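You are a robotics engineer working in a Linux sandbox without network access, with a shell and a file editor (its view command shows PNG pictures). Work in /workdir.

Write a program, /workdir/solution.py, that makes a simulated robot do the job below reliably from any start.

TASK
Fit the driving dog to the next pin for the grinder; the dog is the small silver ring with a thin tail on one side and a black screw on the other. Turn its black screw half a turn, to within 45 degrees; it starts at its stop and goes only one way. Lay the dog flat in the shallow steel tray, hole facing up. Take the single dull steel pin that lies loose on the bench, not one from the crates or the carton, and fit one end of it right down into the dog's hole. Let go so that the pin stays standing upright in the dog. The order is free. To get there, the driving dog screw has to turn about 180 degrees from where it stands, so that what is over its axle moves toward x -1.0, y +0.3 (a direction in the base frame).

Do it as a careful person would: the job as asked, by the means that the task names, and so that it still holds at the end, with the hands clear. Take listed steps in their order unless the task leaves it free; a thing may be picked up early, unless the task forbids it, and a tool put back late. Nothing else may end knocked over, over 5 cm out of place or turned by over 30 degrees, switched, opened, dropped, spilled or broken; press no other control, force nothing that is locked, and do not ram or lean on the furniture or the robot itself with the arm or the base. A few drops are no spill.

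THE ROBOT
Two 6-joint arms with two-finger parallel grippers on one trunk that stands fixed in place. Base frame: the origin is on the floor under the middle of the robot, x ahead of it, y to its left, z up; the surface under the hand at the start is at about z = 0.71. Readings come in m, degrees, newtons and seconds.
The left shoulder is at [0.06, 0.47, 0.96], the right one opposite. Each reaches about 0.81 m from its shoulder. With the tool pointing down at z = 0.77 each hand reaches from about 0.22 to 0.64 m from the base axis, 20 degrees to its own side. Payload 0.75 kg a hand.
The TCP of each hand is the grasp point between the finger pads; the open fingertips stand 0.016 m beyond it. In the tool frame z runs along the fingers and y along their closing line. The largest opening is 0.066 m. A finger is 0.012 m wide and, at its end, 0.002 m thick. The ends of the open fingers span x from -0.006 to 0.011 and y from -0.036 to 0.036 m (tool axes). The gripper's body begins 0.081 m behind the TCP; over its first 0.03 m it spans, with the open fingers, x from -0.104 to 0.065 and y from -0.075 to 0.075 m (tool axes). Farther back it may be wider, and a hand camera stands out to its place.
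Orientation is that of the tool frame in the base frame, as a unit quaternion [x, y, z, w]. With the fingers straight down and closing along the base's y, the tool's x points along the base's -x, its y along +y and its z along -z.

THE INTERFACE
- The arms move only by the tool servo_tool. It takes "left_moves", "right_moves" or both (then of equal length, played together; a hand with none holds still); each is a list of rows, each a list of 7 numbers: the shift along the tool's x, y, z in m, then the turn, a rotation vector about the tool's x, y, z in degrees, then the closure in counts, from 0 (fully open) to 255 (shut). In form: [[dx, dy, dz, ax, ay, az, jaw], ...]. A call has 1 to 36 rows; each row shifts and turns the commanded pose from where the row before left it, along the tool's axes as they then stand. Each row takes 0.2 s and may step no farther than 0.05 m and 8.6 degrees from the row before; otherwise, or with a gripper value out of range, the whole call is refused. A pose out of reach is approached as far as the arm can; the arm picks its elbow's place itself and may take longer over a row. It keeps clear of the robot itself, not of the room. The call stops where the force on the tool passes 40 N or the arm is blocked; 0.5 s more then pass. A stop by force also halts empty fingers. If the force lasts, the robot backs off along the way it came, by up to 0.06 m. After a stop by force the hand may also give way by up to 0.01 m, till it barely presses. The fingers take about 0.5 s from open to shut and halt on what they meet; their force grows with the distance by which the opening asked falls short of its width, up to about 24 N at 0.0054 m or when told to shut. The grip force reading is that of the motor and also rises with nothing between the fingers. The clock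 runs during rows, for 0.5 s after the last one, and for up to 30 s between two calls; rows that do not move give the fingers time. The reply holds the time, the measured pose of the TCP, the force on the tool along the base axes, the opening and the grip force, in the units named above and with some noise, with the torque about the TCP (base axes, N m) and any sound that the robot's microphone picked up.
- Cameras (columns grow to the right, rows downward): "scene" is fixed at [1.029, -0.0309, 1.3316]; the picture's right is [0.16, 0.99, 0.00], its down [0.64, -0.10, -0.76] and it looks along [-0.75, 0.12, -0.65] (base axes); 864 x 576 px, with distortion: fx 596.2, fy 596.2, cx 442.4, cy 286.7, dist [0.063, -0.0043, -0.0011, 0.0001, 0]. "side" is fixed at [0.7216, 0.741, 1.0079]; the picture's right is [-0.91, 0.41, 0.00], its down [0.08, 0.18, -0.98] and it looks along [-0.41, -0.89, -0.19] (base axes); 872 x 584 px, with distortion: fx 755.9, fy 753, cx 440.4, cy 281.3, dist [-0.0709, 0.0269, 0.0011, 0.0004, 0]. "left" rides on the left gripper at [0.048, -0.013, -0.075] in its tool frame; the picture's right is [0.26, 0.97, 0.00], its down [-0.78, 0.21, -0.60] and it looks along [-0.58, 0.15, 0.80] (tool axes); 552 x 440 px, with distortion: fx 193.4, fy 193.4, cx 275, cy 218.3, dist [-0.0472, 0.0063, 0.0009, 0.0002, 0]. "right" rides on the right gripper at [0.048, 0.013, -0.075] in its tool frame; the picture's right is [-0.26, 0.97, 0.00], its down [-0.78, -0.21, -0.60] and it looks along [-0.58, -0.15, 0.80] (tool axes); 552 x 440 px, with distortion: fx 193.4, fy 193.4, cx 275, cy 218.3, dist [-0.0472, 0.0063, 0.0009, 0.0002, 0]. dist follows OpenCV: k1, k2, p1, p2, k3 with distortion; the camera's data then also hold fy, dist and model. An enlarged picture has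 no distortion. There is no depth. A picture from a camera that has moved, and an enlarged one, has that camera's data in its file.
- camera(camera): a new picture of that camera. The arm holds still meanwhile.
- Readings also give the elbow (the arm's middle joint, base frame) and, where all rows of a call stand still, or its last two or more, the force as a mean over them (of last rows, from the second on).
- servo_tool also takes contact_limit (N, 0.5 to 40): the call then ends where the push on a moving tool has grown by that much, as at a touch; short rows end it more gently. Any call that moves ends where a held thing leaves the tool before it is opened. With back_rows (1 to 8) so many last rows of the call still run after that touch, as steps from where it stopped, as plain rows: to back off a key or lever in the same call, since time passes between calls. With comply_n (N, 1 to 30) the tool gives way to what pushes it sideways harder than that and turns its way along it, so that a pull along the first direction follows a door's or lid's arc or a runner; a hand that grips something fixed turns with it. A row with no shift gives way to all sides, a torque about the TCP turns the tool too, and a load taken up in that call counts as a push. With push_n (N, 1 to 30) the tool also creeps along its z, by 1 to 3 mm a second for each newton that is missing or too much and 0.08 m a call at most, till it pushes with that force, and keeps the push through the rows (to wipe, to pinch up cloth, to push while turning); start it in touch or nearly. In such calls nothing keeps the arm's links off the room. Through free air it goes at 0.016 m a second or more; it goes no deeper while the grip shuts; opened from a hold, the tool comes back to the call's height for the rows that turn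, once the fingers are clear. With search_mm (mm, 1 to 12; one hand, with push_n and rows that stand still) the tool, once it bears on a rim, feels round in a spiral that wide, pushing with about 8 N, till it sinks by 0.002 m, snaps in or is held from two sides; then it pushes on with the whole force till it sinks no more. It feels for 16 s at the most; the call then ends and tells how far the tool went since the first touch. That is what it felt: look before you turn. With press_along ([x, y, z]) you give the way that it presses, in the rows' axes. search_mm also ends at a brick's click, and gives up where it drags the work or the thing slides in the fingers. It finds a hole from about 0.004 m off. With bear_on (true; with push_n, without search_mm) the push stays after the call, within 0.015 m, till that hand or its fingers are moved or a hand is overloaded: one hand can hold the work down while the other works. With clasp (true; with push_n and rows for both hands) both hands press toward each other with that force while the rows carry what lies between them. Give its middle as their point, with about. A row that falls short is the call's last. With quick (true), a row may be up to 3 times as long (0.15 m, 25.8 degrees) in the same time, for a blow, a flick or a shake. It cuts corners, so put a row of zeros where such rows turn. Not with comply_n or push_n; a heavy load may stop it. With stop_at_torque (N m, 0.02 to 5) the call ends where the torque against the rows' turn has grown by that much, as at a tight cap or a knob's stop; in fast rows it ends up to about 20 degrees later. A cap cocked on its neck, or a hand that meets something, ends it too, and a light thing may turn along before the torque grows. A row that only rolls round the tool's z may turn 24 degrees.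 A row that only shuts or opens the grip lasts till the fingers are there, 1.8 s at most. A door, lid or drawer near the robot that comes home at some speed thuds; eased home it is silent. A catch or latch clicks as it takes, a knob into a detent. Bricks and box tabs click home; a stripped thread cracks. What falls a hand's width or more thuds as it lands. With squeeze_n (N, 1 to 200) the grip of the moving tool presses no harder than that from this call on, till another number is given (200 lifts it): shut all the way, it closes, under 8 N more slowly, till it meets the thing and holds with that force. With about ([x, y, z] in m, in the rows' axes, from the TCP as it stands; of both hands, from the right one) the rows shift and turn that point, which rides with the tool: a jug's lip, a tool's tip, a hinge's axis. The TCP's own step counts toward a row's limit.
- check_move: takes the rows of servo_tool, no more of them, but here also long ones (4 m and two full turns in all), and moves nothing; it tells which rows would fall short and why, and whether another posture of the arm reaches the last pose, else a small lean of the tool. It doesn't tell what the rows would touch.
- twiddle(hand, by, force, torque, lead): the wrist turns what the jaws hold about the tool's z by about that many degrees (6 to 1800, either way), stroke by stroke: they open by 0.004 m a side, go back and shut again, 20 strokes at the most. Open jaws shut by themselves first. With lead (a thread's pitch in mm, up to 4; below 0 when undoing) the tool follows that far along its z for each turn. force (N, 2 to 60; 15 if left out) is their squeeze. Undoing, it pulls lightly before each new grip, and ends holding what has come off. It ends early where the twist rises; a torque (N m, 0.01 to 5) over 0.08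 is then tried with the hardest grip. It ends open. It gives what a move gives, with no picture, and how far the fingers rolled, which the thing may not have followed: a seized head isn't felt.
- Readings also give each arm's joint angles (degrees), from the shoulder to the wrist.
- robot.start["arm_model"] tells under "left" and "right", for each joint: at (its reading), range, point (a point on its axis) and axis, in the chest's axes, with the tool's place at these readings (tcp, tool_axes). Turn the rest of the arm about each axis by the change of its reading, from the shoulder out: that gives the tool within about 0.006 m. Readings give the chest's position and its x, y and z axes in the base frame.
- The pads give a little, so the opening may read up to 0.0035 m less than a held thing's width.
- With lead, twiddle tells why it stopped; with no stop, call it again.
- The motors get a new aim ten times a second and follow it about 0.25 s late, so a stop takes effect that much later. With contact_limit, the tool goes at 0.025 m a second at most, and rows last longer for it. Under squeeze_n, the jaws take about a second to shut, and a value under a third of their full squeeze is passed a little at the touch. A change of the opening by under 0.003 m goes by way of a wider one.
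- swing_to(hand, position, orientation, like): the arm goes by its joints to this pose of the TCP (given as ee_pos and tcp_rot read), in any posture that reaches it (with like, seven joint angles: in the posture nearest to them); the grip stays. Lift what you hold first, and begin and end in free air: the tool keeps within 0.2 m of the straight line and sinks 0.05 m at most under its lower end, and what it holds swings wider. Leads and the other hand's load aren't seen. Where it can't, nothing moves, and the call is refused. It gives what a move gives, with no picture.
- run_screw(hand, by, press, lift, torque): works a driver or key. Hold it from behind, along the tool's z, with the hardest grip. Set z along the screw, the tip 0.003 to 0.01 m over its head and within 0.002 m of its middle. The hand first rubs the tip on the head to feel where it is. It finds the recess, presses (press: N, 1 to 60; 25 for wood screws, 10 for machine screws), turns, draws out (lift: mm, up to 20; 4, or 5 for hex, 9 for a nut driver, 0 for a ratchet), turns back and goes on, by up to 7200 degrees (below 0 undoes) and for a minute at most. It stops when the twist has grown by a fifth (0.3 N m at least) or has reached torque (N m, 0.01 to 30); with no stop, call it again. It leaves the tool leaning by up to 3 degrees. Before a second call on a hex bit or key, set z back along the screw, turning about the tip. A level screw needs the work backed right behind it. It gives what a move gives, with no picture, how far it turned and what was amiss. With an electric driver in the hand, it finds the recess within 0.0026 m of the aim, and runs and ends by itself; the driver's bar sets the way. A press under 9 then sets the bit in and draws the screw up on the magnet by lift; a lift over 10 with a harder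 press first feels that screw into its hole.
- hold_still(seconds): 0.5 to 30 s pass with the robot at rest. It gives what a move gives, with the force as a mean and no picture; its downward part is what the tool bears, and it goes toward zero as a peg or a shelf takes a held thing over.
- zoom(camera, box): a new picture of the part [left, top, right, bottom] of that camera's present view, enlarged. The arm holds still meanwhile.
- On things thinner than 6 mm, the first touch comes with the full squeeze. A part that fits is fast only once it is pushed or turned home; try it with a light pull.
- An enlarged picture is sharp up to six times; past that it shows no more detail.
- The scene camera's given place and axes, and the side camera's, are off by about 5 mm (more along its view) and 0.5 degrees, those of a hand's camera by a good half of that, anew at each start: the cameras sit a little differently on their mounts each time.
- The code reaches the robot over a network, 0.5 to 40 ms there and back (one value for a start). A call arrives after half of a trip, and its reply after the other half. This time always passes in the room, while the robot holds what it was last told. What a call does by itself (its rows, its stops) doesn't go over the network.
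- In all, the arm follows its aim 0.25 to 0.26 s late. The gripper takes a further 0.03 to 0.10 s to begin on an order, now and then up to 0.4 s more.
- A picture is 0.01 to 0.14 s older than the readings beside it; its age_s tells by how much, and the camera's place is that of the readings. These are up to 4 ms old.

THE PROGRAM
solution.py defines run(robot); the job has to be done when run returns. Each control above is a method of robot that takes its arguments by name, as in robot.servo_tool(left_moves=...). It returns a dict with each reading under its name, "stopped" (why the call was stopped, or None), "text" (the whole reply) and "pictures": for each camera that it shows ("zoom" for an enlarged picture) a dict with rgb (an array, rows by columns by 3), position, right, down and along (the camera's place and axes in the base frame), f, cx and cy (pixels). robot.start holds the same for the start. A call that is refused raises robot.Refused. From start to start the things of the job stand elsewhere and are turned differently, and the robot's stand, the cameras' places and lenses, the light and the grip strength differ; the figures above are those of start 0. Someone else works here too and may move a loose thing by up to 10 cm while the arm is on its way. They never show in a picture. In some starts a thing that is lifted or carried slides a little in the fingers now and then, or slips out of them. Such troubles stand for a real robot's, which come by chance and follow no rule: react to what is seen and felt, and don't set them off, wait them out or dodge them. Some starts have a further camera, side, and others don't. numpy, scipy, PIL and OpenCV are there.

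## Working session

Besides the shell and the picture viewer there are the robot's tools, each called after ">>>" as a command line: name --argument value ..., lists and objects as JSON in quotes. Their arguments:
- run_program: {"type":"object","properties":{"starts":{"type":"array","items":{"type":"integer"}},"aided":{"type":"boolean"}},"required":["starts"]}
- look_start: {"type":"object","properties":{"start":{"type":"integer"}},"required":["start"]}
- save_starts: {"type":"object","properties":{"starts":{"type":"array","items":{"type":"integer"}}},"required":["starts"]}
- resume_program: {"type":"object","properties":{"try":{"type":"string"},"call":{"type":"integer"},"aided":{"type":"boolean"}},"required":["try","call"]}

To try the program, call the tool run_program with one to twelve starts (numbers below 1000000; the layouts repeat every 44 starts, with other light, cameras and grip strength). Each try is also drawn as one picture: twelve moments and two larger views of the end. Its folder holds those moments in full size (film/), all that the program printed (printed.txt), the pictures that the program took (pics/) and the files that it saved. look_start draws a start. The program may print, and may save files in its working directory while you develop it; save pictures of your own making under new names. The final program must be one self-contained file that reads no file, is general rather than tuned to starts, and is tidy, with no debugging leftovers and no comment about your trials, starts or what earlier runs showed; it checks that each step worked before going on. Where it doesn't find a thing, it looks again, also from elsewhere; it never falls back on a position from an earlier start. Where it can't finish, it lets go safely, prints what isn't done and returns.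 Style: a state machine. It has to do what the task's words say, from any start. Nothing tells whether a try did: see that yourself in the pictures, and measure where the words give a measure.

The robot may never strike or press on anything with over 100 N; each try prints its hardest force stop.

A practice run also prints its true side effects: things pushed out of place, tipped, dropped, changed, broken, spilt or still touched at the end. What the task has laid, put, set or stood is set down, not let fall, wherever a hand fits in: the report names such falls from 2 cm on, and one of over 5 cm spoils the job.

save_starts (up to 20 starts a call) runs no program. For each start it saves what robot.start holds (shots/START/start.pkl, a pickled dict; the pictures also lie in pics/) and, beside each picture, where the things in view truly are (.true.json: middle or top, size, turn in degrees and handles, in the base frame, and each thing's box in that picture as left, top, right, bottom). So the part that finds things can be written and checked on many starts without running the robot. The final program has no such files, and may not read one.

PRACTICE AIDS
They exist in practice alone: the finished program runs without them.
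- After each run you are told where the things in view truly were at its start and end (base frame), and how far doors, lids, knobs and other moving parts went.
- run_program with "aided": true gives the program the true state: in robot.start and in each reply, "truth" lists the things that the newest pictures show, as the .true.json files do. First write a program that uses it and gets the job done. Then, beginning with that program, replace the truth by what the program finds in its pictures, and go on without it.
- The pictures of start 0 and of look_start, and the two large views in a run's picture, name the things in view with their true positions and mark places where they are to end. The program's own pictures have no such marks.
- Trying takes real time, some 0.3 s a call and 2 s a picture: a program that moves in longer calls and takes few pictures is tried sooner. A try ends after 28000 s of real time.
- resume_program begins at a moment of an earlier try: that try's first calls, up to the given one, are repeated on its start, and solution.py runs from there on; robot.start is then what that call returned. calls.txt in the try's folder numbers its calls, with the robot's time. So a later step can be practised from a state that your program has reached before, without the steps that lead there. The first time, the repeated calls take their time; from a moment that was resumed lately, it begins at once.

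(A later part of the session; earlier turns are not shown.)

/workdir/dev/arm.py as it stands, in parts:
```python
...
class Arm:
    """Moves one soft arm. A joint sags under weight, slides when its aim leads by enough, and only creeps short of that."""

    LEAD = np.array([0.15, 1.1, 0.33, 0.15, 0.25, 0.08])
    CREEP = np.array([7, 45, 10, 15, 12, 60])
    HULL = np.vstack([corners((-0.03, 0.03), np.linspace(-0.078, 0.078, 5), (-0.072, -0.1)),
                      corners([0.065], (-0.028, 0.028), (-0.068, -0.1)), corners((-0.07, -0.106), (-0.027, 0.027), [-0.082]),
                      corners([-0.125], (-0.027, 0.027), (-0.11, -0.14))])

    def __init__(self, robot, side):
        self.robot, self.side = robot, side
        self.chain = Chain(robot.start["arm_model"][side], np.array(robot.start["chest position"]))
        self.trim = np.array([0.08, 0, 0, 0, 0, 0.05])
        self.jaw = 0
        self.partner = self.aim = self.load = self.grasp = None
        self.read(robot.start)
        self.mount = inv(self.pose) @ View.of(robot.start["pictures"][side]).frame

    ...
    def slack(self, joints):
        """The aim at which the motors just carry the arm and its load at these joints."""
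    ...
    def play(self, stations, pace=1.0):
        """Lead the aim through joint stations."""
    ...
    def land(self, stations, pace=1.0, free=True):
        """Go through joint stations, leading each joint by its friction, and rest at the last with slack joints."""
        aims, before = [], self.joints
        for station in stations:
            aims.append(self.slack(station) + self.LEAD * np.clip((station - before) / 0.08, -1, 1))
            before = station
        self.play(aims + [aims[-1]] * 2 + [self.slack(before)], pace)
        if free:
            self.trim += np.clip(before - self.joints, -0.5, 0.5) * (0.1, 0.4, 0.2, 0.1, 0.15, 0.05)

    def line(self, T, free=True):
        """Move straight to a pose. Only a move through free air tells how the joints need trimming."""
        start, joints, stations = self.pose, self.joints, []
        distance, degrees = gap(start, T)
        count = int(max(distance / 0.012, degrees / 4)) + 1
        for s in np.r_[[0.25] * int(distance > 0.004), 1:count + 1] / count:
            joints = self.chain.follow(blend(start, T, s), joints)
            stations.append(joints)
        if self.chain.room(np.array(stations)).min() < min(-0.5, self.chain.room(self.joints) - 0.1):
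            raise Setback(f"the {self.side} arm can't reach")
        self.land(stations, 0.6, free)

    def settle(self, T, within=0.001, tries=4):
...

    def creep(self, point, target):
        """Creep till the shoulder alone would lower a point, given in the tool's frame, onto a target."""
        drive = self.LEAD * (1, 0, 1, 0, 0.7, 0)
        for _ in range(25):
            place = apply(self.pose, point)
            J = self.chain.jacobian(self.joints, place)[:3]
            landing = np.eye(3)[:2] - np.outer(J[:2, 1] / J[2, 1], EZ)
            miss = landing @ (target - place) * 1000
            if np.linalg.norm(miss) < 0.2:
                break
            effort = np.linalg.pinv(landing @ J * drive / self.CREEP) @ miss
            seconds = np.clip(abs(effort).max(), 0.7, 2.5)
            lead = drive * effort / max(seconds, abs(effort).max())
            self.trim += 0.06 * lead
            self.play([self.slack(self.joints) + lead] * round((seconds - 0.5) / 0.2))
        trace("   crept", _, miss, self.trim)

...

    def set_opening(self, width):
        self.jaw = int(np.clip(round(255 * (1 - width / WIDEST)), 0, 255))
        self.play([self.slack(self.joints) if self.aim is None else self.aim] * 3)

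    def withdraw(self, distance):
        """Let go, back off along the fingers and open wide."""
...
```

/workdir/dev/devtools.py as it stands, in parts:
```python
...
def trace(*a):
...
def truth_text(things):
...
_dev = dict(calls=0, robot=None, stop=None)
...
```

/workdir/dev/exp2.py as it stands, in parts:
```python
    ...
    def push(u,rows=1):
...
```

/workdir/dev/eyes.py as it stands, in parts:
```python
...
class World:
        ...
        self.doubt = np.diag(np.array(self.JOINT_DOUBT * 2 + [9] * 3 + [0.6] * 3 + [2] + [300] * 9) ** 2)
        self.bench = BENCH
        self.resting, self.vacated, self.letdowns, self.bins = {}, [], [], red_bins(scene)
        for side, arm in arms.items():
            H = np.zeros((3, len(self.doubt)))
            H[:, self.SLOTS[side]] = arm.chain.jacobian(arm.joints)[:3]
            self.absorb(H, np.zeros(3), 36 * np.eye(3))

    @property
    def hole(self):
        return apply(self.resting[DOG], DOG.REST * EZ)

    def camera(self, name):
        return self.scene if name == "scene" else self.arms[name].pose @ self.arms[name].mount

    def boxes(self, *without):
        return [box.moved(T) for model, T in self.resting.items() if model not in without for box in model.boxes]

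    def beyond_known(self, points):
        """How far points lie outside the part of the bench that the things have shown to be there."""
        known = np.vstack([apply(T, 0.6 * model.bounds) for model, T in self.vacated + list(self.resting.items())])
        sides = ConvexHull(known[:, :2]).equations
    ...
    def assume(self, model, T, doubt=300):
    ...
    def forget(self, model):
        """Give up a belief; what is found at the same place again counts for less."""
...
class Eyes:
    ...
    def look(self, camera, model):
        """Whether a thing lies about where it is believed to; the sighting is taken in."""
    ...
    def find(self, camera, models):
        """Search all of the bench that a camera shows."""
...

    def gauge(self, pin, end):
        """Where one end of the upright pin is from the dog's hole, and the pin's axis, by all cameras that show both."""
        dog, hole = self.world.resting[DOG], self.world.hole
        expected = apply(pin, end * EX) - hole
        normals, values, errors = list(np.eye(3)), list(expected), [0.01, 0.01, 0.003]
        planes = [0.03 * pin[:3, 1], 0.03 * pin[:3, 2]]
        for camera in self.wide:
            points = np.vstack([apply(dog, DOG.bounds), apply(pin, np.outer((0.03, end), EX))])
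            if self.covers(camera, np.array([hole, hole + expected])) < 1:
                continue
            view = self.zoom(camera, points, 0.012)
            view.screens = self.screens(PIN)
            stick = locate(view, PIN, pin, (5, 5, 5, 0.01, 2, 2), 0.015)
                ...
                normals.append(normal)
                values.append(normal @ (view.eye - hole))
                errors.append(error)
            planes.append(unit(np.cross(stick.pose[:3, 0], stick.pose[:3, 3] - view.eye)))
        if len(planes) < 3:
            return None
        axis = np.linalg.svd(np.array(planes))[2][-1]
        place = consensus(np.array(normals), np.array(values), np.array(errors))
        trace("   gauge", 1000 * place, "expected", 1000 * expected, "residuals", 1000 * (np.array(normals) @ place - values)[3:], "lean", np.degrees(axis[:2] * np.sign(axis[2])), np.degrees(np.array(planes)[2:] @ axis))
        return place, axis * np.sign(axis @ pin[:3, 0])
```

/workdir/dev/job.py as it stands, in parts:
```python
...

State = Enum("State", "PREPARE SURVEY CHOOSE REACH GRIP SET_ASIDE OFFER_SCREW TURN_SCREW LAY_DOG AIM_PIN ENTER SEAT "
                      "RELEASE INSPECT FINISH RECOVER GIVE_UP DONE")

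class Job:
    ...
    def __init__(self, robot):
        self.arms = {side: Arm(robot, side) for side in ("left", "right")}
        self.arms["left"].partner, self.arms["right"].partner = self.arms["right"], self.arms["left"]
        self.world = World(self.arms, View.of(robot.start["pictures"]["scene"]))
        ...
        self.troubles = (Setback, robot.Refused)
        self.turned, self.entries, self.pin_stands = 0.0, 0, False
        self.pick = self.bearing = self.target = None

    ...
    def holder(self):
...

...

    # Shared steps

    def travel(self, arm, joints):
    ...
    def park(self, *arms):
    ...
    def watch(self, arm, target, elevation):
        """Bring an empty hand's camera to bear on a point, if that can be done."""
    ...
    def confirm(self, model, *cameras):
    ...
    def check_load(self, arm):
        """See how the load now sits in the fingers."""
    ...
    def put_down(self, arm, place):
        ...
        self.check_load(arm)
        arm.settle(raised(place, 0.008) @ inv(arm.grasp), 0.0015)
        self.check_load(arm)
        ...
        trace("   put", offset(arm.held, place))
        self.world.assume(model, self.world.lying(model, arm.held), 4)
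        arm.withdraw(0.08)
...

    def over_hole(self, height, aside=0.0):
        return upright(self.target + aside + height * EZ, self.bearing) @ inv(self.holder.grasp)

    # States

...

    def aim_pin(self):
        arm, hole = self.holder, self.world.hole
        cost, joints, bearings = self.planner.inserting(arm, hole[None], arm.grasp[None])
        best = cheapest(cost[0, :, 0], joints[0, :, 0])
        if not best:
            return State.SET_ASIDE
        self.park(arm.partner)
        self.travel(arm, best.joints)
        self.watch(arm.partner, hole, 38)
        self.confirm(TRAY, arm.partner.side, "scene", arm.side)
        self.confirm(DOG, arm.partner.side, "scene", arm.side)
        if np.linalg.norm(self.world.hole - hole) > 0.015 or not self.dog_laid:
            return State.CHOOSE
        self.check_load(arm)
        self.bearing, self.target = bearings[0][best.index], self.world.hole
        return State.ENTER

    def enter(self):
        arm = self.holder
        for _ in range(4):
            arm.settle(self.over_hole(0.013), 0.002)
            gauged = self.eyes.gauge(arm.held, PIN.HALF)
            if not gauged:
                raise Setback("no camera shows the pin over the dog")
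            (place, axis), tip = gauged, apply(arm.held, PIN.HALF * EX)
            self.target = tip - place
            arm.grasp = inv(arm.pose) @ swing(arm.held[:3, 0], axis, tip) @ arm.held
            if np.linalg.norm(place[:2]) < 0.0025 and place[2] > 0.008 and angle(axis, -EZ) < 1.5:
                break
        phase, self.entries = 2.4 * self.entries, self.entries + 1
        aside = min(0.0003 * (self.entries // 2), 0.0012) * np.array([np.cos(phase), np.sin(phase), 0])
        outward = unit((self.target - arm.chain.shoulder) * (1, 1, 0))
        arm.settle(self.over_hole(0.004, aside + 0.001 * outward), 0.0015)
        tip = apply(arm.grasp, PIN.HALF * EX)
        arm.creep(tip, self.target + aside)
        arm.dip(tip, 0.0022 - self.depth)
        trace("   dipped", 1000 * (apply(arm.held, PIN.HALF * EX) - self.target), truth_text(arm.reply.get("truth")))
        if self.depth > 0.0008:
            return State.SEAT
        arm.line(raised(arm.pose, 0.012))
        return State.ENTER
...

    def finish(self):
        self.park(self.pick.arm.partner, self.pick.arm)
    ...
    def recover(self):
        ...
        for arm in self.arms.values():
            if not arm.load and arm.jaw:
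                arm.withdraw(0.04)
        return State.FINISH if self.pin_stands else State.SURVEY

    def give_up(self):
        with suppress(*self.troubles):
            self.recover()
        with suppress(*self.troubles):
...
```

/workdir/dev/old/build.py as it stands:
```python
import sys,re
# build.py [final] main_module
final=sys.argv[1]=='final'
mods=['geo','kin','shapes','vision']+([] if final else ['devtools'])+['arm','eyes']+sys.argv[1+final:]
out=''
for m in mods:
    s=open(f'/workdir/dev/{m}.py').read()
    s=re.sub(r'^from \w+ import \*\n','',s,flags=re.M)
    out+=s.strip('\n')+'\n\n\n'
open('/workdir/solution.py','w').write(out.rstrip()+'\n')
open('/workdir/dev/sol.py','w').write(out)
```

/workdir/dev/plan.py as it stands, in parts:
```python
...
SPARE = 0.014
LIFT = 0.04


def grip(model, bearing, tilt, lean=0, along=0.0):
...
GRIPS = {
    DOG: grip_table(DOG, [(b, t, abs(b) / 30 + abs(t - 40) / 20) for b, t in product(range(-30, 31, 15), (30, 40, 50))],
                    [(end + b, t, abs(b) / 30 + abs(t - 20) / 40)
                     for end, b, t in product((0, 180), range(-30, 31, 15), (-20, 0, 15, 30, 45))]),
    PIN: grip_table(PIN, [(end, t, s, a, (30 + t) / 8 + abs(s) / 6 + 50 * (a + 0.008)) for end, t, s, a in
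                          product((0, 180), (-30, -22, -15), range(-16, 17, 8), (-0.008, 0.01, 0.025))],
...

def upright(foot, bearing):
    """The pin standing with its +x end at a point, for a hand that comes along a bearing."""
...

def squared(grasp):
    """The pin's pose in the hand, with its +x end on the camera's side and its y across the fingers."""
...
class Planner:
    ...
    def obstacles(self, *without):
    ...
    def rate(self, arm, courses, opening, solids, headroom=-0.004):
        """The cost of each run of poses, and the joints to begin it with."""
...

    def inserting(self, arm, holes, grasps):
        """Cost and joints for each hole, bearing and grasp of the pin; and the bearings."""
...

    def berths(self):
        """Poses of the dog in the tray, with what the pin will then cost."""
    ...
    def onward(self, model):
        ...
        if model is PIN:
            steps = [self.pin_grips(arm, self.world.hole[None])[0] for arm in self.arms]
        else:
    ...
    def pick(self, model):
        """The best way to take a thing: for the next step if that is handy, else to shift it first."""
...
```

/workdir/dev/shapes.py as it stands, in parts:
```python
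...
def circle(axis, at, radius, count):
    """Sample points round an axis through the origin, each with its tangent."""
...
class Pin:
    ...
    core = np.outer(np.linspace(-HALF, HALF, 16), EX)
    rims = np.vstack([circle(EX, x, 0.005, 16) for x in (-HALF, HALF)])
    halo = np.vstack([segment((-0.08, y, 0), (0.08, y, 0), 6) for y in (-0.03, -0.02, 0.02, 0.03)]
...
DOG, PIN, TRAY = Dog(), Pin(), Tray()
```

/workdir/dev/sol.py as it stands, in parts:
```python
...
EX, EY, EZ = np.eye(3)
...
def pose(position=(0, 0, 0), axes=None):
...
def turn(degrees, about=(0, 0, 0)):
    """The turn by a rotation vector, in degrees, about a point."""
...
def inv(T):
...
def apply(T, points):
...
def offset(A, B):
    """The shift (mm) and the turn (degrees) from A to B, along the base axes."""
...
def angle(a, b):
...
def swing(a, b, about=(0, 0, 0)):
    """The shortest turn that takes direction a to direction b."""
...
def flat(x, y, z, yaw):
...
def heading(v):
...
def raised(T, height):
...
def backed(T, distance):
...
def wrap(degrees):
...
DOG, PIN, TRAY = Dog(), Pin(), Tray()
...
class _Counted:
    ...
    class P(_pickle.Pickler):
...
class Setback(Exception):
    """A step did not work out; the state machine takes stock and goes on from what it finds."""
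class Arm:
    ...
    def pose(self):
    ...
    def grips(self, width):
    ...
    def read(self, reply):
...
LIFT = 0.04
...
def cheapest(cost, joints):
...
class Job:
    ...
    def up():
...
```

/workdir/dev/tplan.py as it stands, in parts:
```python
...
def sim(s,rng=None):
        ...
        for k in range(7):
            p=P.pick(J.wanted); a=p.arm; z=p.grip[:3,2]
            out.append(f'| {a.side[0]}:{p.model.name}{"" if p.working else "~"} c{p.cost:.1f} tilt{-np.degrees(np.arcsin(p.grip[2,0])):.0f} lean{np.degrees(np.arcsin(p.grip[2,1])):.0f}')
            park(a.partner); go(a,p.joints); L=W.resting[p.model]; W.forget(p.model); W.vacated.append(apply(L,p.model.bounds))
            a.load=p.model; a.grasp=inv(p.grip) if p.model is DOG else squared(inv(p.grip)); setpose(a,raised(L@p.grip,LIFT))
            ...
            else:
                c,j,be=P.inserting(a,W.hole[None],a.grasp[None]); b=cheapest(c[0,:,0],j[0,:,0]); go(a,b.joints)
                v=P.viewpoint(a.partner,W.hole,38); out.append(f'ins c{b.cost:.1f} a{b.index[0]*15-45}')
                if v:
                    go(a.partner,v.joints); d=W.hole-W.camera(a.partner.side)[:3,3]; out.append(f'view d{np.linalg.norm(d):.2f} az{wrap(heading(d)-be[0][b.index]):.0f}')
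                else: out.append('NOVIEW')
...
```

View /workdir/pics/a.png

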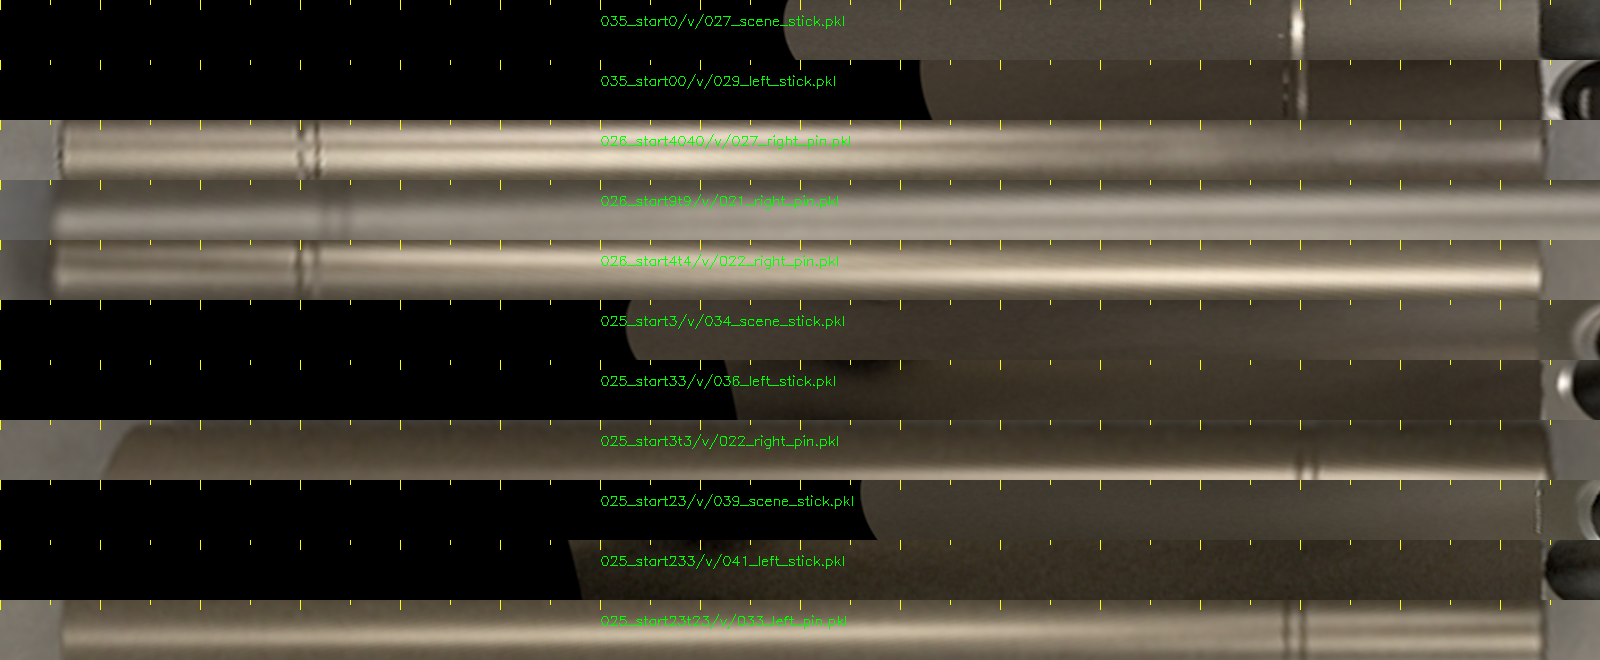

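```bash
cd /workdir/dev; cp -r /workdir/dev /workdir/dev_bak1; python3 - <<'EOF'
import re
def sub(f,a,b,n=1):
    s=open(f).read(); assert s.count(a)>=1,(f,a); open(f,'w').write(s.replace(a,b) if n==0 else s.replace(a,b,n))
def between(f,a,b,new):
    s=open(f).read(); i=s.index(a); j=s.index(b,i); open(f,'w').write(s[:i]+new+s[j:])
sub('plan.py','LIFT = 0.04\n','LIFT = 0.04\nLEAN = 14\n')
between('plan.py','def upright(','def squared(','''def upright(foot, bearing, lean=0, toward=0):
    """The pin standing on its +x end, for a hand that comes along a bearing. Its top may lean toward a heading."""
    return flat(*foot, toward) @ turn(lean * EY) @ flat(0, 0, PIN.HALF, bearing + 180 - toward) @ turn(90 * EY)


''')
between('plan.py','    def inserting(','    def berths(','''    def inserting(self, arm, holes, grasps, screw=None):
        """Cost and joints for each hole, way and grasp of the pin; and the ways, as the hand's bearing and the lean's heading."""
        lean, askew = (0, [0]) if screw is None else (LEAN, (-90, -45, -22, 0, 22, 45, 90))
        asides = np.array(list(product(range(-45, 46, 15), askew)))
        ways = asides + (heading(holes.mean(axis=0) - arm.chain.shoulder), screw or 0)
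        pins = np.array([[upright(height * EZ, bearing, tilt, toward) for height, tilt in ((0.03, lean), (-0.006, lean), (-0.014, 0))]
                         for bearing, toward in ways])
        tools = np.array([pose(hole) for hole in holes])[:, None, None, None] @ (pins[:, None] @ np.linalg.inv(grasps)[:, None])
        courses = np.concatenate([tools, backed(tools[..., -1:, :, :], 0.05)], -3)
        cost, joints = self.rate(arm, courses, PIN.WIDTH + SPARE, self.obstacles(PIN, DOG))
        return cost + (abs(asides[:, :1]) / 20 + (asides[:, 1:] / 22) ** 2), joints, ways

    def pin_grips(self, arm, holes, screw=None):
        """For each hole, what it costs to fit the pin with each of its working grips."""
        grasps = np.array([squared(inv(T)) for T in GRIPS[PIN].poses[GRIPS[PIN].working]])
        kinds, which = np.unique(grasps[:, 0].round(2), axis=0, return_index=True, return_inverse=True)[1:]
        return self.inserting(arm, holes, grasps[kinds], screw)[0].min(axis=1)[:, which.ravel()]

''')
sub('plan.py','self.pin_grips(arm, self.world.hole[None])[0]','self.pin_grips(arm, self.world.hole[None], self.world.screw)[0]')
sub('eyes.py','''    def camera(self, name):''','''    @property
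    def screw(self):
        """The heading from the dog's hole to its screw."""
        return heading(self.resting[DOG][:3, 0])

    def camera(self, name):''')
sub('tplan.py',"W.forget(p.model); W.vacated.append(apply(L,p.model.bounds))","del W.resting[p.model]; W.vacated.append((p.model,L))")
sub('tplan.py',"p=P.pick(J.wanted); a=p.arm;","p=P.pick(J.wanted)\n            if not p: raise Setback('nopick')\n            a=p.arm;")
sub('tplan.py',"P.inserting(a,W.hole[None],a.grasp[None])","P.inserting(a,W.hole[None],a.grasp[None],W.screw)")
sub('tplan.py',"a{b.index[0]*15-45}')","a{wrap(be[b.index][0]-heading(W.hole-a.chain.shoulder)):.0f} skew{wrap(be[b.index][1]-W.screw):.0f} rel{wrap(W.screw-be[b.index][0]):.0f}')")
sub('tplan.py',"be[0][b.index]","be[b.index][0]")
EOF
cat > ed.py <<'EOF'
def sub(f,a,b):
    f='/workdir/dev/'+f; s=open(f).read(); assert s.count(a)==1,(f,a,s.count(a)); open(f,'w').write(s.replace(a,b))
def between(f,a,b,new):
    f='/workdir/dev/'+f; s=open(f).read(); i=s.index(a); j=s.index(b,i); open(f,'w').write(s[:i]+new+s[j:])
EOF
python3 build.py; (OMP_NUM_THREADS=1 python3 tplan.py "range(0,44,2)" > p0.txt & OMP_NUM_THREADS=1 python3 tplan.py "range(1,44,2)" > p1.txt; wait); sort -n p0.txt p1.txt | sed -E 's/ bins.*laid//; s/\[[^]]*\]//g' | cut -c1-220
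```

```text
 0 | r:pin c8.1 tilt-15 lean0  ins c3.4 a0 skew0 rel-116 view d0.30 az-87 1s
 1 | r:pin c3.4 tilt-30 lean0  ins c1.9 a0 skew0 rel61 view d0.42 az-75 1s
 2 | r:pin~ c16.0 tilt15 lean0 aside(0.45,-0.03,160)  | l:pin c6.2 tilt-30 lean0  ins c3.3 a-30 skew0 rel53 view d0.34 az108 4s
 3 | r:pin~ c19.9 tilt-29 lean-16 aside(0.42,0.07,40)  | l:pin c3.9 tilt-30 lean0  ins c2.0 a0 skew0 rel-66 view d0.42 az81 4s
 4 | r:pin c3.7 tilt-30 lean0  ins c2.1 a0 skew0 rel-96 view d0.30 az-91 1s
 5 | r:pin c4.2 tilt-22 lean0  ins c1.9 a0 skew0 rel-39 view d0.30 az-85 2s
 6 | r:pin c3.1 tilt-30 lean0  ins c1.8 a0 skew0 rel-111 view d0.30 az-92 1s
 7 | r:pin c5.2 tilt-22 lean0  ins c3.0 a-15 skew0 rel3 view d0.34 az-70 1s
 8 | r:pin~ c16.8 tilt15 lean8 aside(0.45,-0.03,160)  | l:pin c5.8 tilt-30 lean0  ins c2.9 a15 skew0 rel-56 view d0.38 az66 3s
 9 | r:pin~ c24.7 tilt0 lean16 aside(0.42,-0.03,140)  | l:pin c4.9 tilt-30 lean0  ins c2.7 a0 skew0 rel-64 view d0.42 az77 3s
10 | r:pin c5.1 tilt-30 lean0  ins c3.9 a-30 skew0 rel31 view d0.38 az-61 1s
11 | r:pin c4.6 tilt-30 lean0  ins c3.4 a-30 skew0 rel11 view d0.34 az-61 2s
12 | r:pin c11.0 tilt-29 lean16  ins c3.1 a-30 skew0 rel9 view d0.34 az-65 2s
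13 | r:pin c3.9 tilt-30 lean0  ins c2.7 a-15 skew0 rel63 view d0.38 az-64 2s
14 | r:pin c4.6 tilt-30 lean0  ins c2.8 a0 skew0 rel-76 view d0.30 az-93 4s
15 | r:pin c5.5 tilt-22 lean0  ins c1.7 a0 skew0 rel47 view d0.34 az-96 4s
16 | r:pin c3.9 tilt-30 lean0  ins c2.0 a0 skew0 rel-71 view d0.30 az-98 1s
17 | r:pin c4.5 tilt-22 lean0  ins c1.9 a0 skew0 rel-74 view d0.30 az-101 2s
18 | r:pin c4.4 tilt-30 lean0  ins c2.6 a0 skew0 rel46 view d0.38 az-83 1s
19 | r:pin c5.3 tilt-22 lean0  ins c2.7 a0 skew0 rel-112 view d0.30 az-90 2s
20 | r:pin c5.0 tilt-22 lean0  ins c2.3 a0 skew0 rel-96 view d0.30 az-87 3s
21 | r:pin c4.0 tilt-30 lean0  ins c2.7 a-15 skew0 rel58 view d0.38 az-70 1s
22 | r:pin c8.3 tilt-30 lean0  ins c5.2 a-15 skew0 rel-66 view d0.30 az-67 3s
23 | l:pin c8.0 tilt-29 lean-16  ins c2.5 a0 skew0 rel-42 view d0.46 az75 2s
24 | r:pin c3.8 tilt-30 lean0  ins c2.7 a-15 skew0 rel52 view d0.38 az-70 1s
25 | r:pin c5.6 tilt-22 lean0  ins c2.8 a-15 skew0 rel113 view d0.38 az-64 2s
26 | r:pin c4.5 tilt-30 lean0  ins c3.7 a30 skew0 rel-44 view d0.30 az-119 1s
27 | r:pin c4.3 tilt-30 lean0  ins c3.1 a-15 skew0 rel12 view d0.34 az-71 2s
28 | r:pin c6.9 tilt-22 lean0  ins c3.7 a-15 skew0 rel-4 view d0.30 az-74 1s
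29 | r:pin c3.7 tilt-30 lean0  ins c2.7 a15 skew0 rel-50 view d0.30 az-110 3s
30 | r:pin~ c15.2 tilt15 lean0 aside(0.45,-0.03,160)  | l:pin c6.1 tilt-30 lean0  ins c3.3 a15 skew0 rel-55 view d0.34 az63 4s
31 | r:pin c4.1 tilt-30 lean0  ins c2.7 a15 skew0 rel-52 view d0.26 az-105 3s
32 | l:pin c6.0 tilt-30 lean0  ins c3.7 a-30 skew0 rel54 view d0.30 az110 3s
33 | r:pin~ c15.0 tilt15 lean0 aside(0.45,-0.03,160)  | l:pin c4.6 tilt-30 lean0  ins c2.2 a0 skew0 rel-61 view d0.50 az72 4s
34 | r:pin c4.9 tilt-30 lean0  ins c3.5 a-30 skew0 rel46 view d0.42 az-48 1s
35 | r:pin c4.7 tilt-30 lean0  ins c3.5 a30 skew0 rel-21 view d0.30 az-118 2s
36 | r:pin c6.5 tilt-30 lean-8  ins c3.2 a15 skew0 rel-65 view d0.30 az-105 2s
37 | r:pin c4.8 tilt-30 lean0  ins c3.4 a-30 skew0 rel26 view d0.38 az-58 1s
38 | r:pin c6.2 tilt-22 lean0  ins c3.4 a0 skew0 rel-123 view d0.30 az-87 3s
39 | r:pin c5.4 tilt-30 lean0  ins c4.6 a-30 skew0 rel18 view d0.38 az-51 1s
40 | r:pin c4.1 tilt-30 lean0  ins c2.9 a15 skew0 rel-37 view d0.30 az-109 4s
41 | r:pin c3.5 tilt-30 lean0  ins c1.8 a0 skew0 rel48 view d0.34 az-91 1s
42 | r:pin c5.9 tilt-30 lean0  ins c4.0 a-30 skew0 rel14 view d0.34 az-58 2s
43 | r:pin c4.9 tilt-30 lean0  ins c3.4 a15 skew0 rel-77 view d0.30 az-106 1s
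```

```bash
cd /workdir/dev; python3 - <<'EOF'
from ed import *
# arm
between('arm.py','    def creep(','    def set_opening(','')
sub('arm.py','    CREEP = np.array([7, 45, 10, 15, 12, 60])\n','    LEARNING = np.array([0.1, 0.3, 0.15, 0.1, 0.12, 0.05])\n')
sub('arm.py','"""Moves one soft arm. A joint sags under weight, slides when its aim leads by enough, and only creeps short of that."""','"""Moves one soft arm. A joint sags under weight, and slides only when its aim leads it by enough."""')
sub('arm.py','self.trim = np.array([0.08, 0, 0, 0, 0, 0.05])','self.trim, self.lead = np.array([0.08, 0, 0, 0, 0, 0.05]), self.LEAD')
between('arm.py','        aims, before = [], self.joints','    def line(','''        ways = np.clip(np.diff(np.vstack([self.joints, *stations]), axis=0) / 0.08, -1, 1)
        aims = [self.slack(station) + way * self.lead for station, way in zip(stations, ways)]
        began = self.joints  # dev
        self.play(aims + [aims[-1]] * 2 + [self.slack(stations[-1])], pace)
        _move(self, began, stations, ways, aims, free)  # dev
        if free:
            lesson = self.LEARNING * np.clip(stations[-1] - self.joints, -0.5, 0.5)
            self.trim += lesson
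            self.lead = np.clip(self.lead + lesson * ways[-1], 0.5 * self.LEAD, 2 * self.LEAD)

''')
open('/workdir/dev/devtools.py','a').write('''

_moves = []


def _move(arm, began, stations, ways, aims, free):
    _moves.append(dict(side=arm.side, began=began, goal=stations[-1], n=len(stations), way=ways[-1], aim=aims[-1], got=arm.joints.copy(), free=free,
                       load=arm.load and arm.load.name, trim=arm.trim.copy(), lead=arm.lead.copy(), slack=arm.slack(stations[-1]), call=_dev["calls"]))
    _pickle.dump(_moves, open("moves.pkl", "wb"))


def where(job):
    arm = job.holder
    rel = inv(flat(*job.world.hole, job.way[1])) @ arm.held
    t = truth_text(arm.reply.get("truth"))
    return "(%.1f %.1f %.1f|%.0f %.0f)" % (*1000 * apply(rel, PIN.HALF * EX), *np.degrees(-rel[:2, 0])), t[t.find("dog:"):][:32], t[-5:]
''')
# shapes
sub('shapes.py','rims = np.vstack([circle(EX, x, 0.005, 16) for x in (-HALF, HALF)])','rims = np.vstack([circle(EX, s * x, r, 20) for s in (-1, 1) for x, r in ((0.075, 0.005), (0.074, 0.006))])')
# job
sub('job.py','AIM_PIN ENTER SEAT "\n                      "RELEASE','AIM_PIN LINE_UP "\n                      "ENTER SEAT RELEASE')
sub('job.py','self.pick = self.bearing = self.target = None','self.pick = self.way = None')
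between('job.py','    @property\n    def depth(','    # Shared steps','''    @property
    def foot(self):
        """The held pin's lower end, in mm from the mouth of the hole: toward the screw, aside and up."""
        return 1000 * apply(inv(flat(*self.world.hole, self.way[1])) @ self.holder.held, PIN.HALF * EX)

''')
between('job.py','        arm.settle(raised(place, 0.008)','        self.world.assume(model, self.world.lying','''        arm.settle(raised(place, 0.01) @ inv(arm.grasp), 0.0015)
        self.check_load(arm)
        for depth in (0.002, 0.005, 0.008, 0.011):
            arm.line(raised(place, -depth) @ inv(arm.grasp), free=False)
            trace("   put", offset(place, arm.held))
            if (arm.held - place)[2, 3] > 0.0025 - depth:
                break
''')
between('job.py','    def over_hole(','    # States','''    def standing(self, foot, lean):
        """The tool's pose that has the pin's foot at a place, counted as in foot, and its top leaning toward the screw."""
        bearing, toward = self.way
        place = apply(flat(*self.world.hole, toward), np.array(foot) / 1000)
        return upright(place, bearing, lean, toward) @ inv(self.holder.grasp)

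    def nudge(self, ahead, aside, depth, lean):
        """Lead the pin's foot toward a depth, never by more than makes a light push."""
        self.holder.line(self.standing((ahead, aside, max(-depth, self.foot[2] - 4.5)), lean), free=False)
        trace("      nudge", ahead, aside, depth, lean, *where(self))

    def regauge(self, doubt, end=PIN.HALF):
        gauged = self.eyes.gauge(self.holder.held, end, doubt)
        if gauged is None:
            raise Setback("no camera shows the pin and the dog together")
        self.holder.grasp = inv(self.holder.pose) @ gauged

''')
between('job.py','    def aim_pin(','    def finish(','''    def aim_pin(self):
        arm, hole, screw = self.holder, self.world.hole, self.world.screw
        cost, joints, ways = self.planner.inserting(arm, hole[None], arm.grasp[None], screw)
        best = cheapest(cost[0, :, 0], joints[0, :, 0])
        if not best:
            return State.SET_ASIDE
        self.park(arm.partner)
        self.travel(arm, best.joints)
        self.watch(arm.partner, hole, 38)
        self.confirm(TRAY, arm.partner.side, "scene", arm.side)
        if not any([self.eyes.look(camera, DOG) for camera in (arm.partner.side, "scene", arm.side)]):
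            self.confirm(DOG, arm.partner.side)
        if np.linalg.norm(self.world.hole - hole) > 0.015 or abs(wrap(self.world.screw - screw)) > 15 or not self.dog_laid:
            return State.CHOOSE
        self.check_load(arm)
        self.way = ways[best.index]
        return State.LINE_UP

    def line_up(self):
        self.holder.settle(self.standing((0, 0, 26), LEAN), 0.003)
        self.regauge((8, 8, 6))
        for _ in range(3):
            self.holder.settle(self.standing((-3, 0, 13), LEAN), 0.002)
            self.regauge((2, 2, 0.7))
            if np.linalg.norm(self.foot - (-3, 0, 13)) < 4:
                return State.ENTER
        raise Setback("the pin doesn't come over the hole")

    def enter(self):
        """Dip the low edge of the leaning pin into the hole and move on till the hole's wall has centred it."""
        self.holder.settle(self.standing((-3, 0, 5), LEAN))
        trace("      hover", *where(self))
        for ahead, aside, depth in ((-3, 0, 1), (-2, 0.7, 2), (-1, -0.7, 3), (0, 0.5, 4), (1, 0, 6)):
            self.nudge(ahead, aside, depth, LEAN)
        return State.SEAT

    def seat(self):
        """Right the pin as it sinks. The lean keeps its foot away from the screw's tip, which stands into the hole."""
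        for depth, lean in ((7, 10), (8, 6), (10, 3), (13, 1), (17, 0), (20, -1.5), (20, 1.5), (20, 0)):
            before = self.foot[2]
            self.nudge(0, 0, depth, lean)
            if self.foot[2] > before - 0.5 and (before < -12 or before > -1.5):
                break
        if self.foot[2] < -9:
            self.regauge((2, 2, 2), -PIN.HALF)
        if self.foot[2] > -9:
            raise Setback("the pin has not gone down the hole")
        return State.RELEASE

    def release(self):
        foot = apply(self.holder.held, PIN.HALF * EX)
        self.world.assume(PIN, upright(self.world.hole - 2 * DOG.REST * EZ, self.way[0]), 0)
        self.holder.withdraw(0.05)
        return State.INSPECT

    def inspect(self):
        gauged = self.eyes.gauge(self.world.resting[PIN], -PIN.HALF, (5, 5, 5))
        if gauged is None:
            self.world.forget(PIN)
            raise Setback("the pin doesn't show standing in the dog")
        trace("   stands", 1000 * (apply(gauged, PIN.HALF * EX) - self.world.hole), angle(gauged[:3, 0], -EZ))
        self.pin_stands = True
        return State.FINISH

''')
sub('job.py','''            if not arm.load and arm.jaw:
                arm.withdraw(0.04)
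''','''            if not arm.load and arm.jaw:
                arm.withdraw(0.04)
        if arm := self.holder:
            lowest = apply(arm.held, arm.load.core)[:, 2].min() - self.world.bench
            if lowest < 0.03:
                arm.line(raised(arm.pose, LIFT - lowest), free=False)
''')
sub('job.py','self.turned, self.entries, self.pin_stands = 0.0, 0, False','self.turned, self.pin_stands = 0.0, False')
# gauge
sub('eyes.py','''    def gauge(self, pin, end):
        """Where one end of the upright pin is from the dog's hole, and the pin's axis, by all cameras that show both."""''','''    def gauge(self, pin, end, doubt):
        """The standing pin's pose against the dog, by all cameras that show both. One end is known within a doubt (mm)."""''')
sub('eyes.py','[0.01, 0.01, 0.003]','list(np.array(doubt) / 1000)')
sub('eyes.py','''        return place, axis * np.sign(axis @ pin[:3, 0])''','''        return pose(place - expected) @ swing(pin[:3, 0], axis * np.sign(axis @ pin[:3, 0]), hole + expected) @ pin''')
sub('eyes.py','''"lean", np.degrees(axis[:2] * np.sign(axis[2])),''','''"lean", np.degrees(axis[:2] * np.sign(axis[2]) + pin[:2, 0]),''')
EOF
python3 build.py
```

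```text
(no output)
```

>>> run_program --starts '[0,4,40,28]' --aided true

```text
start 0: the program ran to its end; ended at 417 s after 211 calls; force stops 0; side effects: none; picture: runs/036_start0/film.png
truly, at the start (base frame, m): driving dog screw middle [0.35, 0.061, 0.717], turned to 0.0 degrees (shut 0.0, open 450.0); driving dog middle [0.337, 0.018, 0.717], turned 73.0 degrees; steel tray top [0.58, 0.113, 0.713], turned -35.0 degrees; unground steel pin middle [0.289, -0.187, 0.716], turned -151.0 degrees; driving dog bore top [0.342, 0.034, 0.71], turned 53.0 degrees; steel tray middle [0.58, 0.113, 0.722], turned -35.0 degrees; rubber stamp middle [0.75, -0.07, 0.749], turned 90.0 degrees; index card middle [0.74, -0.21, 0.711], turned -90.0 degrees; red reject bin middle [0.63, -0.44, 0.772], turned -90.0 degrees
truly, at the end (base frame, m): driving dog screw middle [0.568, 0.091, 0.721], turned to 179.6 degrees (shut 0.0, open 450.0); driving dog middle [0.538, 0.125, 0.721], turned -49.0 degrees; steel tray top [0.58, 0.113, 0.713], turned -35.0 degrees; unground steel pin middle [0.549, 0.113, 0.789], turned -65.0 degrees; driving dog bore top [0.549, 0.113, 0.714], turned -69.0 degrees; red reject bin middle [0.63, -0.44, 0.772], turned -90.0 degrees; grey pin crate middle [0.668, 0.689, 0.858], turned 97.0 degrees; ground steel pin middle [0.673, 0.697, 0.832], turned 7.0 degrees; ground steel pin middle [0.671, 0.709, 0.832], turned 7.0 degrees; ground steel pin middle [0.668, 0.721, 0.832], turned -173.0 degrees
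truly, parts that move: driving dog screw turns from 0 (shut) to 450 (open) degrees: 0 at the start, 0 to 179.7 on the way, 179.6 at the end; screw tip slides from 0 (shut) to 1 (open) mm: 0.5 at the start, 0.5 to 0.5 on the way, 0.5 at the end; comparator plunger slides from 0 (shut) to 5 (open) mm: -0 at the start, -0 to -0 on the way, -0 at the end; comparator arm turns from 0 (shut) to 100 (open) degrees: 100 at the start, 100 to 100 on the way, 100 at the end; tool drawer slides from 0 (shut) to 300 (open) mm: 0 at the start, 0 to 0 on the way, 0 at the end
GRIP: the left arm was stopped: stopped in row 8 (left hand): the held thing left the tool; the commanded pose is now the measured one
SEAT: the pin has not gone down the hole
SEAT: the pin has not gone down the hole
Done: the screw is turned by 179 degrees and the pin stands in the dog, in the tray.

start 4: the program ran to its end; ended at 248 s after 123 calls; force stops 0; side effects: none; picture: runs/036_start4/film.png
truly, at the start (base frame, m): driving dog screw middle [0.312, -0.046, 0.717], turned to 0.0 degrees (shut 0.0, open 450.0); driving dog middle [0.312, -0.002, 0.717], turned -89.0 degrees; steel tray top [0.556, -0.002, 0.713], turned -171.0 degrees; unground steel pin middle [0.368, -0.128, 0.716], turned -36.0 degrees; driving dog bore top [0.312, -0.018, 0.71], turned -109.0 degrees; red reject bin middle [0.63, -0.44, 0.772], turned -90.0 degrees; steel tray middle [0.556, -0.002, 0.722], turned -171.0 degrees; index card middle [0.74, -0.21, 0.711], turned -90.0 degrees; rubber stamp middle [0.75, -0.07, 0.749], turned 90.0 degrees; ink pad middle [0.82, -0.37, 0.718], turned 180.0 degrees
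truly, at the end (base frame, m): driving dog screw middle [0.544, -0.023, 0.721], turned to 180.8 degrees (shut 0.0, open 450.0); driving dog middle [0.506, 0.002, 0.721], turned -33.0 degrees; steel tray top [0.556, -0.002, 0.713], turned -171.0 degrees; unground steel pin middle [0.519, -0.007, 0.789], turned 107.0 degrees; driving dog bore top [0.52, -0.007, 0.714], turned -53.0 degrees; red reject bin middle [0.63, -0.44, 0.772], turned -90.0 degrees; grey pin crate middle [0.668, 0.689, 0.858], turned 97.0 degrees
truly, parts that move: driving dog screw turns from 0 (shut) to 450 (open) degrees: 0 at the start, 0 to 180.8 on the way, 180.8 at the end; supplies drawer slides from 0 (shut) to 300 (open) mm: 0 at the start, 0 to 0 on the way, 0 at the end; screw tip slides from 0 (shut) to 1 (open) mm: 0.5 at the start, 0.5 to 0.5 on the way, 0.5 at the end; comparator plunger slides from 0 (shut) to 5 (open) mm: -0 at the start, -0 to -0 on the way, -0 at the end; comparator arm turns from 0 (shut) to 100 (open) degrees: 100 at the start, 100 to 100 on the way, 100 at the end
Done: the screw is turned by 180 degrees and the pin stands in the dog, in the tray.

start 40: the program ran to its end; ended at 288 s after 144 calls; force stops 0; side effects: none; picture: runs/036_start40/film.png
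truly, at the start (base frame, m): driving dog screw middle [0.273, -0.061, 0.717], turned to 0.0 degrees (shut 0.0, open 450.0); driving dog middle [0.23, -0.048, 0.717], turned -16.0 degrees; steel tray top [0.494, -0.067, 0.713], turned 6.0 degrees; unground steel pin middle [0.375, -0.222, 0.716], turned 180.0 degrees; driving dog bore top [0.246, -0.053, 0.71], turned -36.0 degrees; red reject bin middle [0.58, -0.44, 0.772], turned -90.0 degrees; steel tray middle [0.494, -0.067, 0.722], turned 6.0 degrees; index card middle [0.69, -0.21, 0.711], turned -90.0 degrees; rubber stamp middle [0.7, -0.07, 0.749], turned 90.0 degrees; ink pad middle [0.77, -0.37, 0.718], turned 180.0 degrees
truly, at the end (base frame, m): driving dog screw middle [0.521, -0.06, 0.721], turned to 179.3 degrees (shut 0.0, open 450.0); driving dog middle [0.478, -0.071, 0.721], turned 14.0 degrees; steel tray top [0.494, -0.067, 0.713], turned 5.0 degrees; unground steel pin middle [0.493, -0.067, 0.789], turned 50.0 degrees; driving dog bore top [0.494, -0.067, 0.714], turned -6.0 degrees; red reject bin middle [0.58, -0.44, 0.772], turned -90.0 degrees; grey pin crate middle [0.618, 0.689, 0.858], turned 97.0 degrees; lower grey crate middle [0.618, 0.689, 0.761], turned 97.0 degrees
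truly, parts that move: driving dog screw turns from 0 (shut) to 450 (open) degrees: 0 at the start, 0 to 179.3 on the way, 179.3 at the end; tool drawer slides from 0 (shut) to 300 (open) mm: 0 at the start, 0 to 0 on the way, 0 at the end; supplies drawer slides from 0 (shut) to 300 (open) mm: 0 at the start, 0 to 0 on the way, 0 at the end; screw tip slides from 0 (shut) to 1 (open) mm: 0.5 at the start, 0.5 to 0.5 on the way, 0.5 at the end; comparator arm turns from 0 (shut) to 100 (open) degrees: 100 at the start, 100 to 100 on the way, 100 at the end
Done: the screw is turned by 180 degrees and the pin stands in the dog, in the tray.

start 28: the program ran to its end; ended at 249 s after 124 calls; force stops 0; side effects: none; picture: runs/036_start28/film.png
truly, at the start (base frame, m): driving dog screw middle [0.358, 0.059, 0.717], turned to 0.0 degrees (shut 0.0, open 450.0); driving dog middle [0.369, 0.015, 0.717], turned 104.0 degrees; steel tray top [0.549, -0.011, 0.713], turned -112.0 degrees; unground steel pin middle [0.328, -0.134, 0.716], turned 39.0 degrees; driving dog bore top [0.365, 0.031, 0.71], turned 84.0 degrees; steel tray middle [0.549, -0.011, 0.722], turned -112.0 degrees; red reject bin middle [0.58, -0.39, 0.772], turned -90.0 degrees; comparator plunger middle [0.811, 0.18, 0.879], slid to -0.0 (shut 0.0, open 0.005); index card middle [0.69, -0.16, 0.711], turned -90.0 degrees; rubber stamp middle [0.7, -0.02, 0.749], turned 90.0 degrees; comparator arm middle [0.87, 0.18, 0.867], turned to 100.0 degrees (shut 0.0, open 100.0)
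truly, at the end (base frame, m): driving dog screw middle [0.567, -0.029, 0.721], turned to 181.1 degrees (shut 0.0, open 450.0); driving dog middle [0.526, -0.049, 0.721], turned 27.0 degrees; steel tray top [0.549, -0.011, 0.713], turned -112.0 degrees; unground steel pin middle [0.541, -0.041, 0.789], turned -133.0 degrees; driving dog bore top [0.541, -0.041, 0.714], turned 7.0 degrees; red reject bin middle [0.58, -0.39, 0.772], turned -90.0 degrees; ground steel pin middle [0.627, 0.704, 0.822], turned -173.0 degrees; grey pin crate middle [0.618, 0.739, 0.858], turned 97.0 degrees
truly, parts that move: driving dog screw turns from 0 (shut) to 450 (open) degrees: 0 at the start, 0 to 181.1 on the way, 181.1 at the end; comparator plunger slides from 0 (shut) to 5 (open) mm: -0 at the start, -0 to -0 on the way, -0 at the end; comparator arm turns from 0 (shut) to 100 (open) degrees: 100 at the start, 100 to 100 on the way, 100 at the end; screw tip slides from 0 (shut) to 1 (open) mm: 0.5 at the start, 0.5 to 0.5 on the way, 0.5 at the end; degreaser spray bottle trigger turns from 0 (shut) to 20 (open) degrees: -0 at the start, -0 to -0 on the way, -0 at the end
Done: the screw is turned by 180 degrees and the pin stands in the dog, in the tray.
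```

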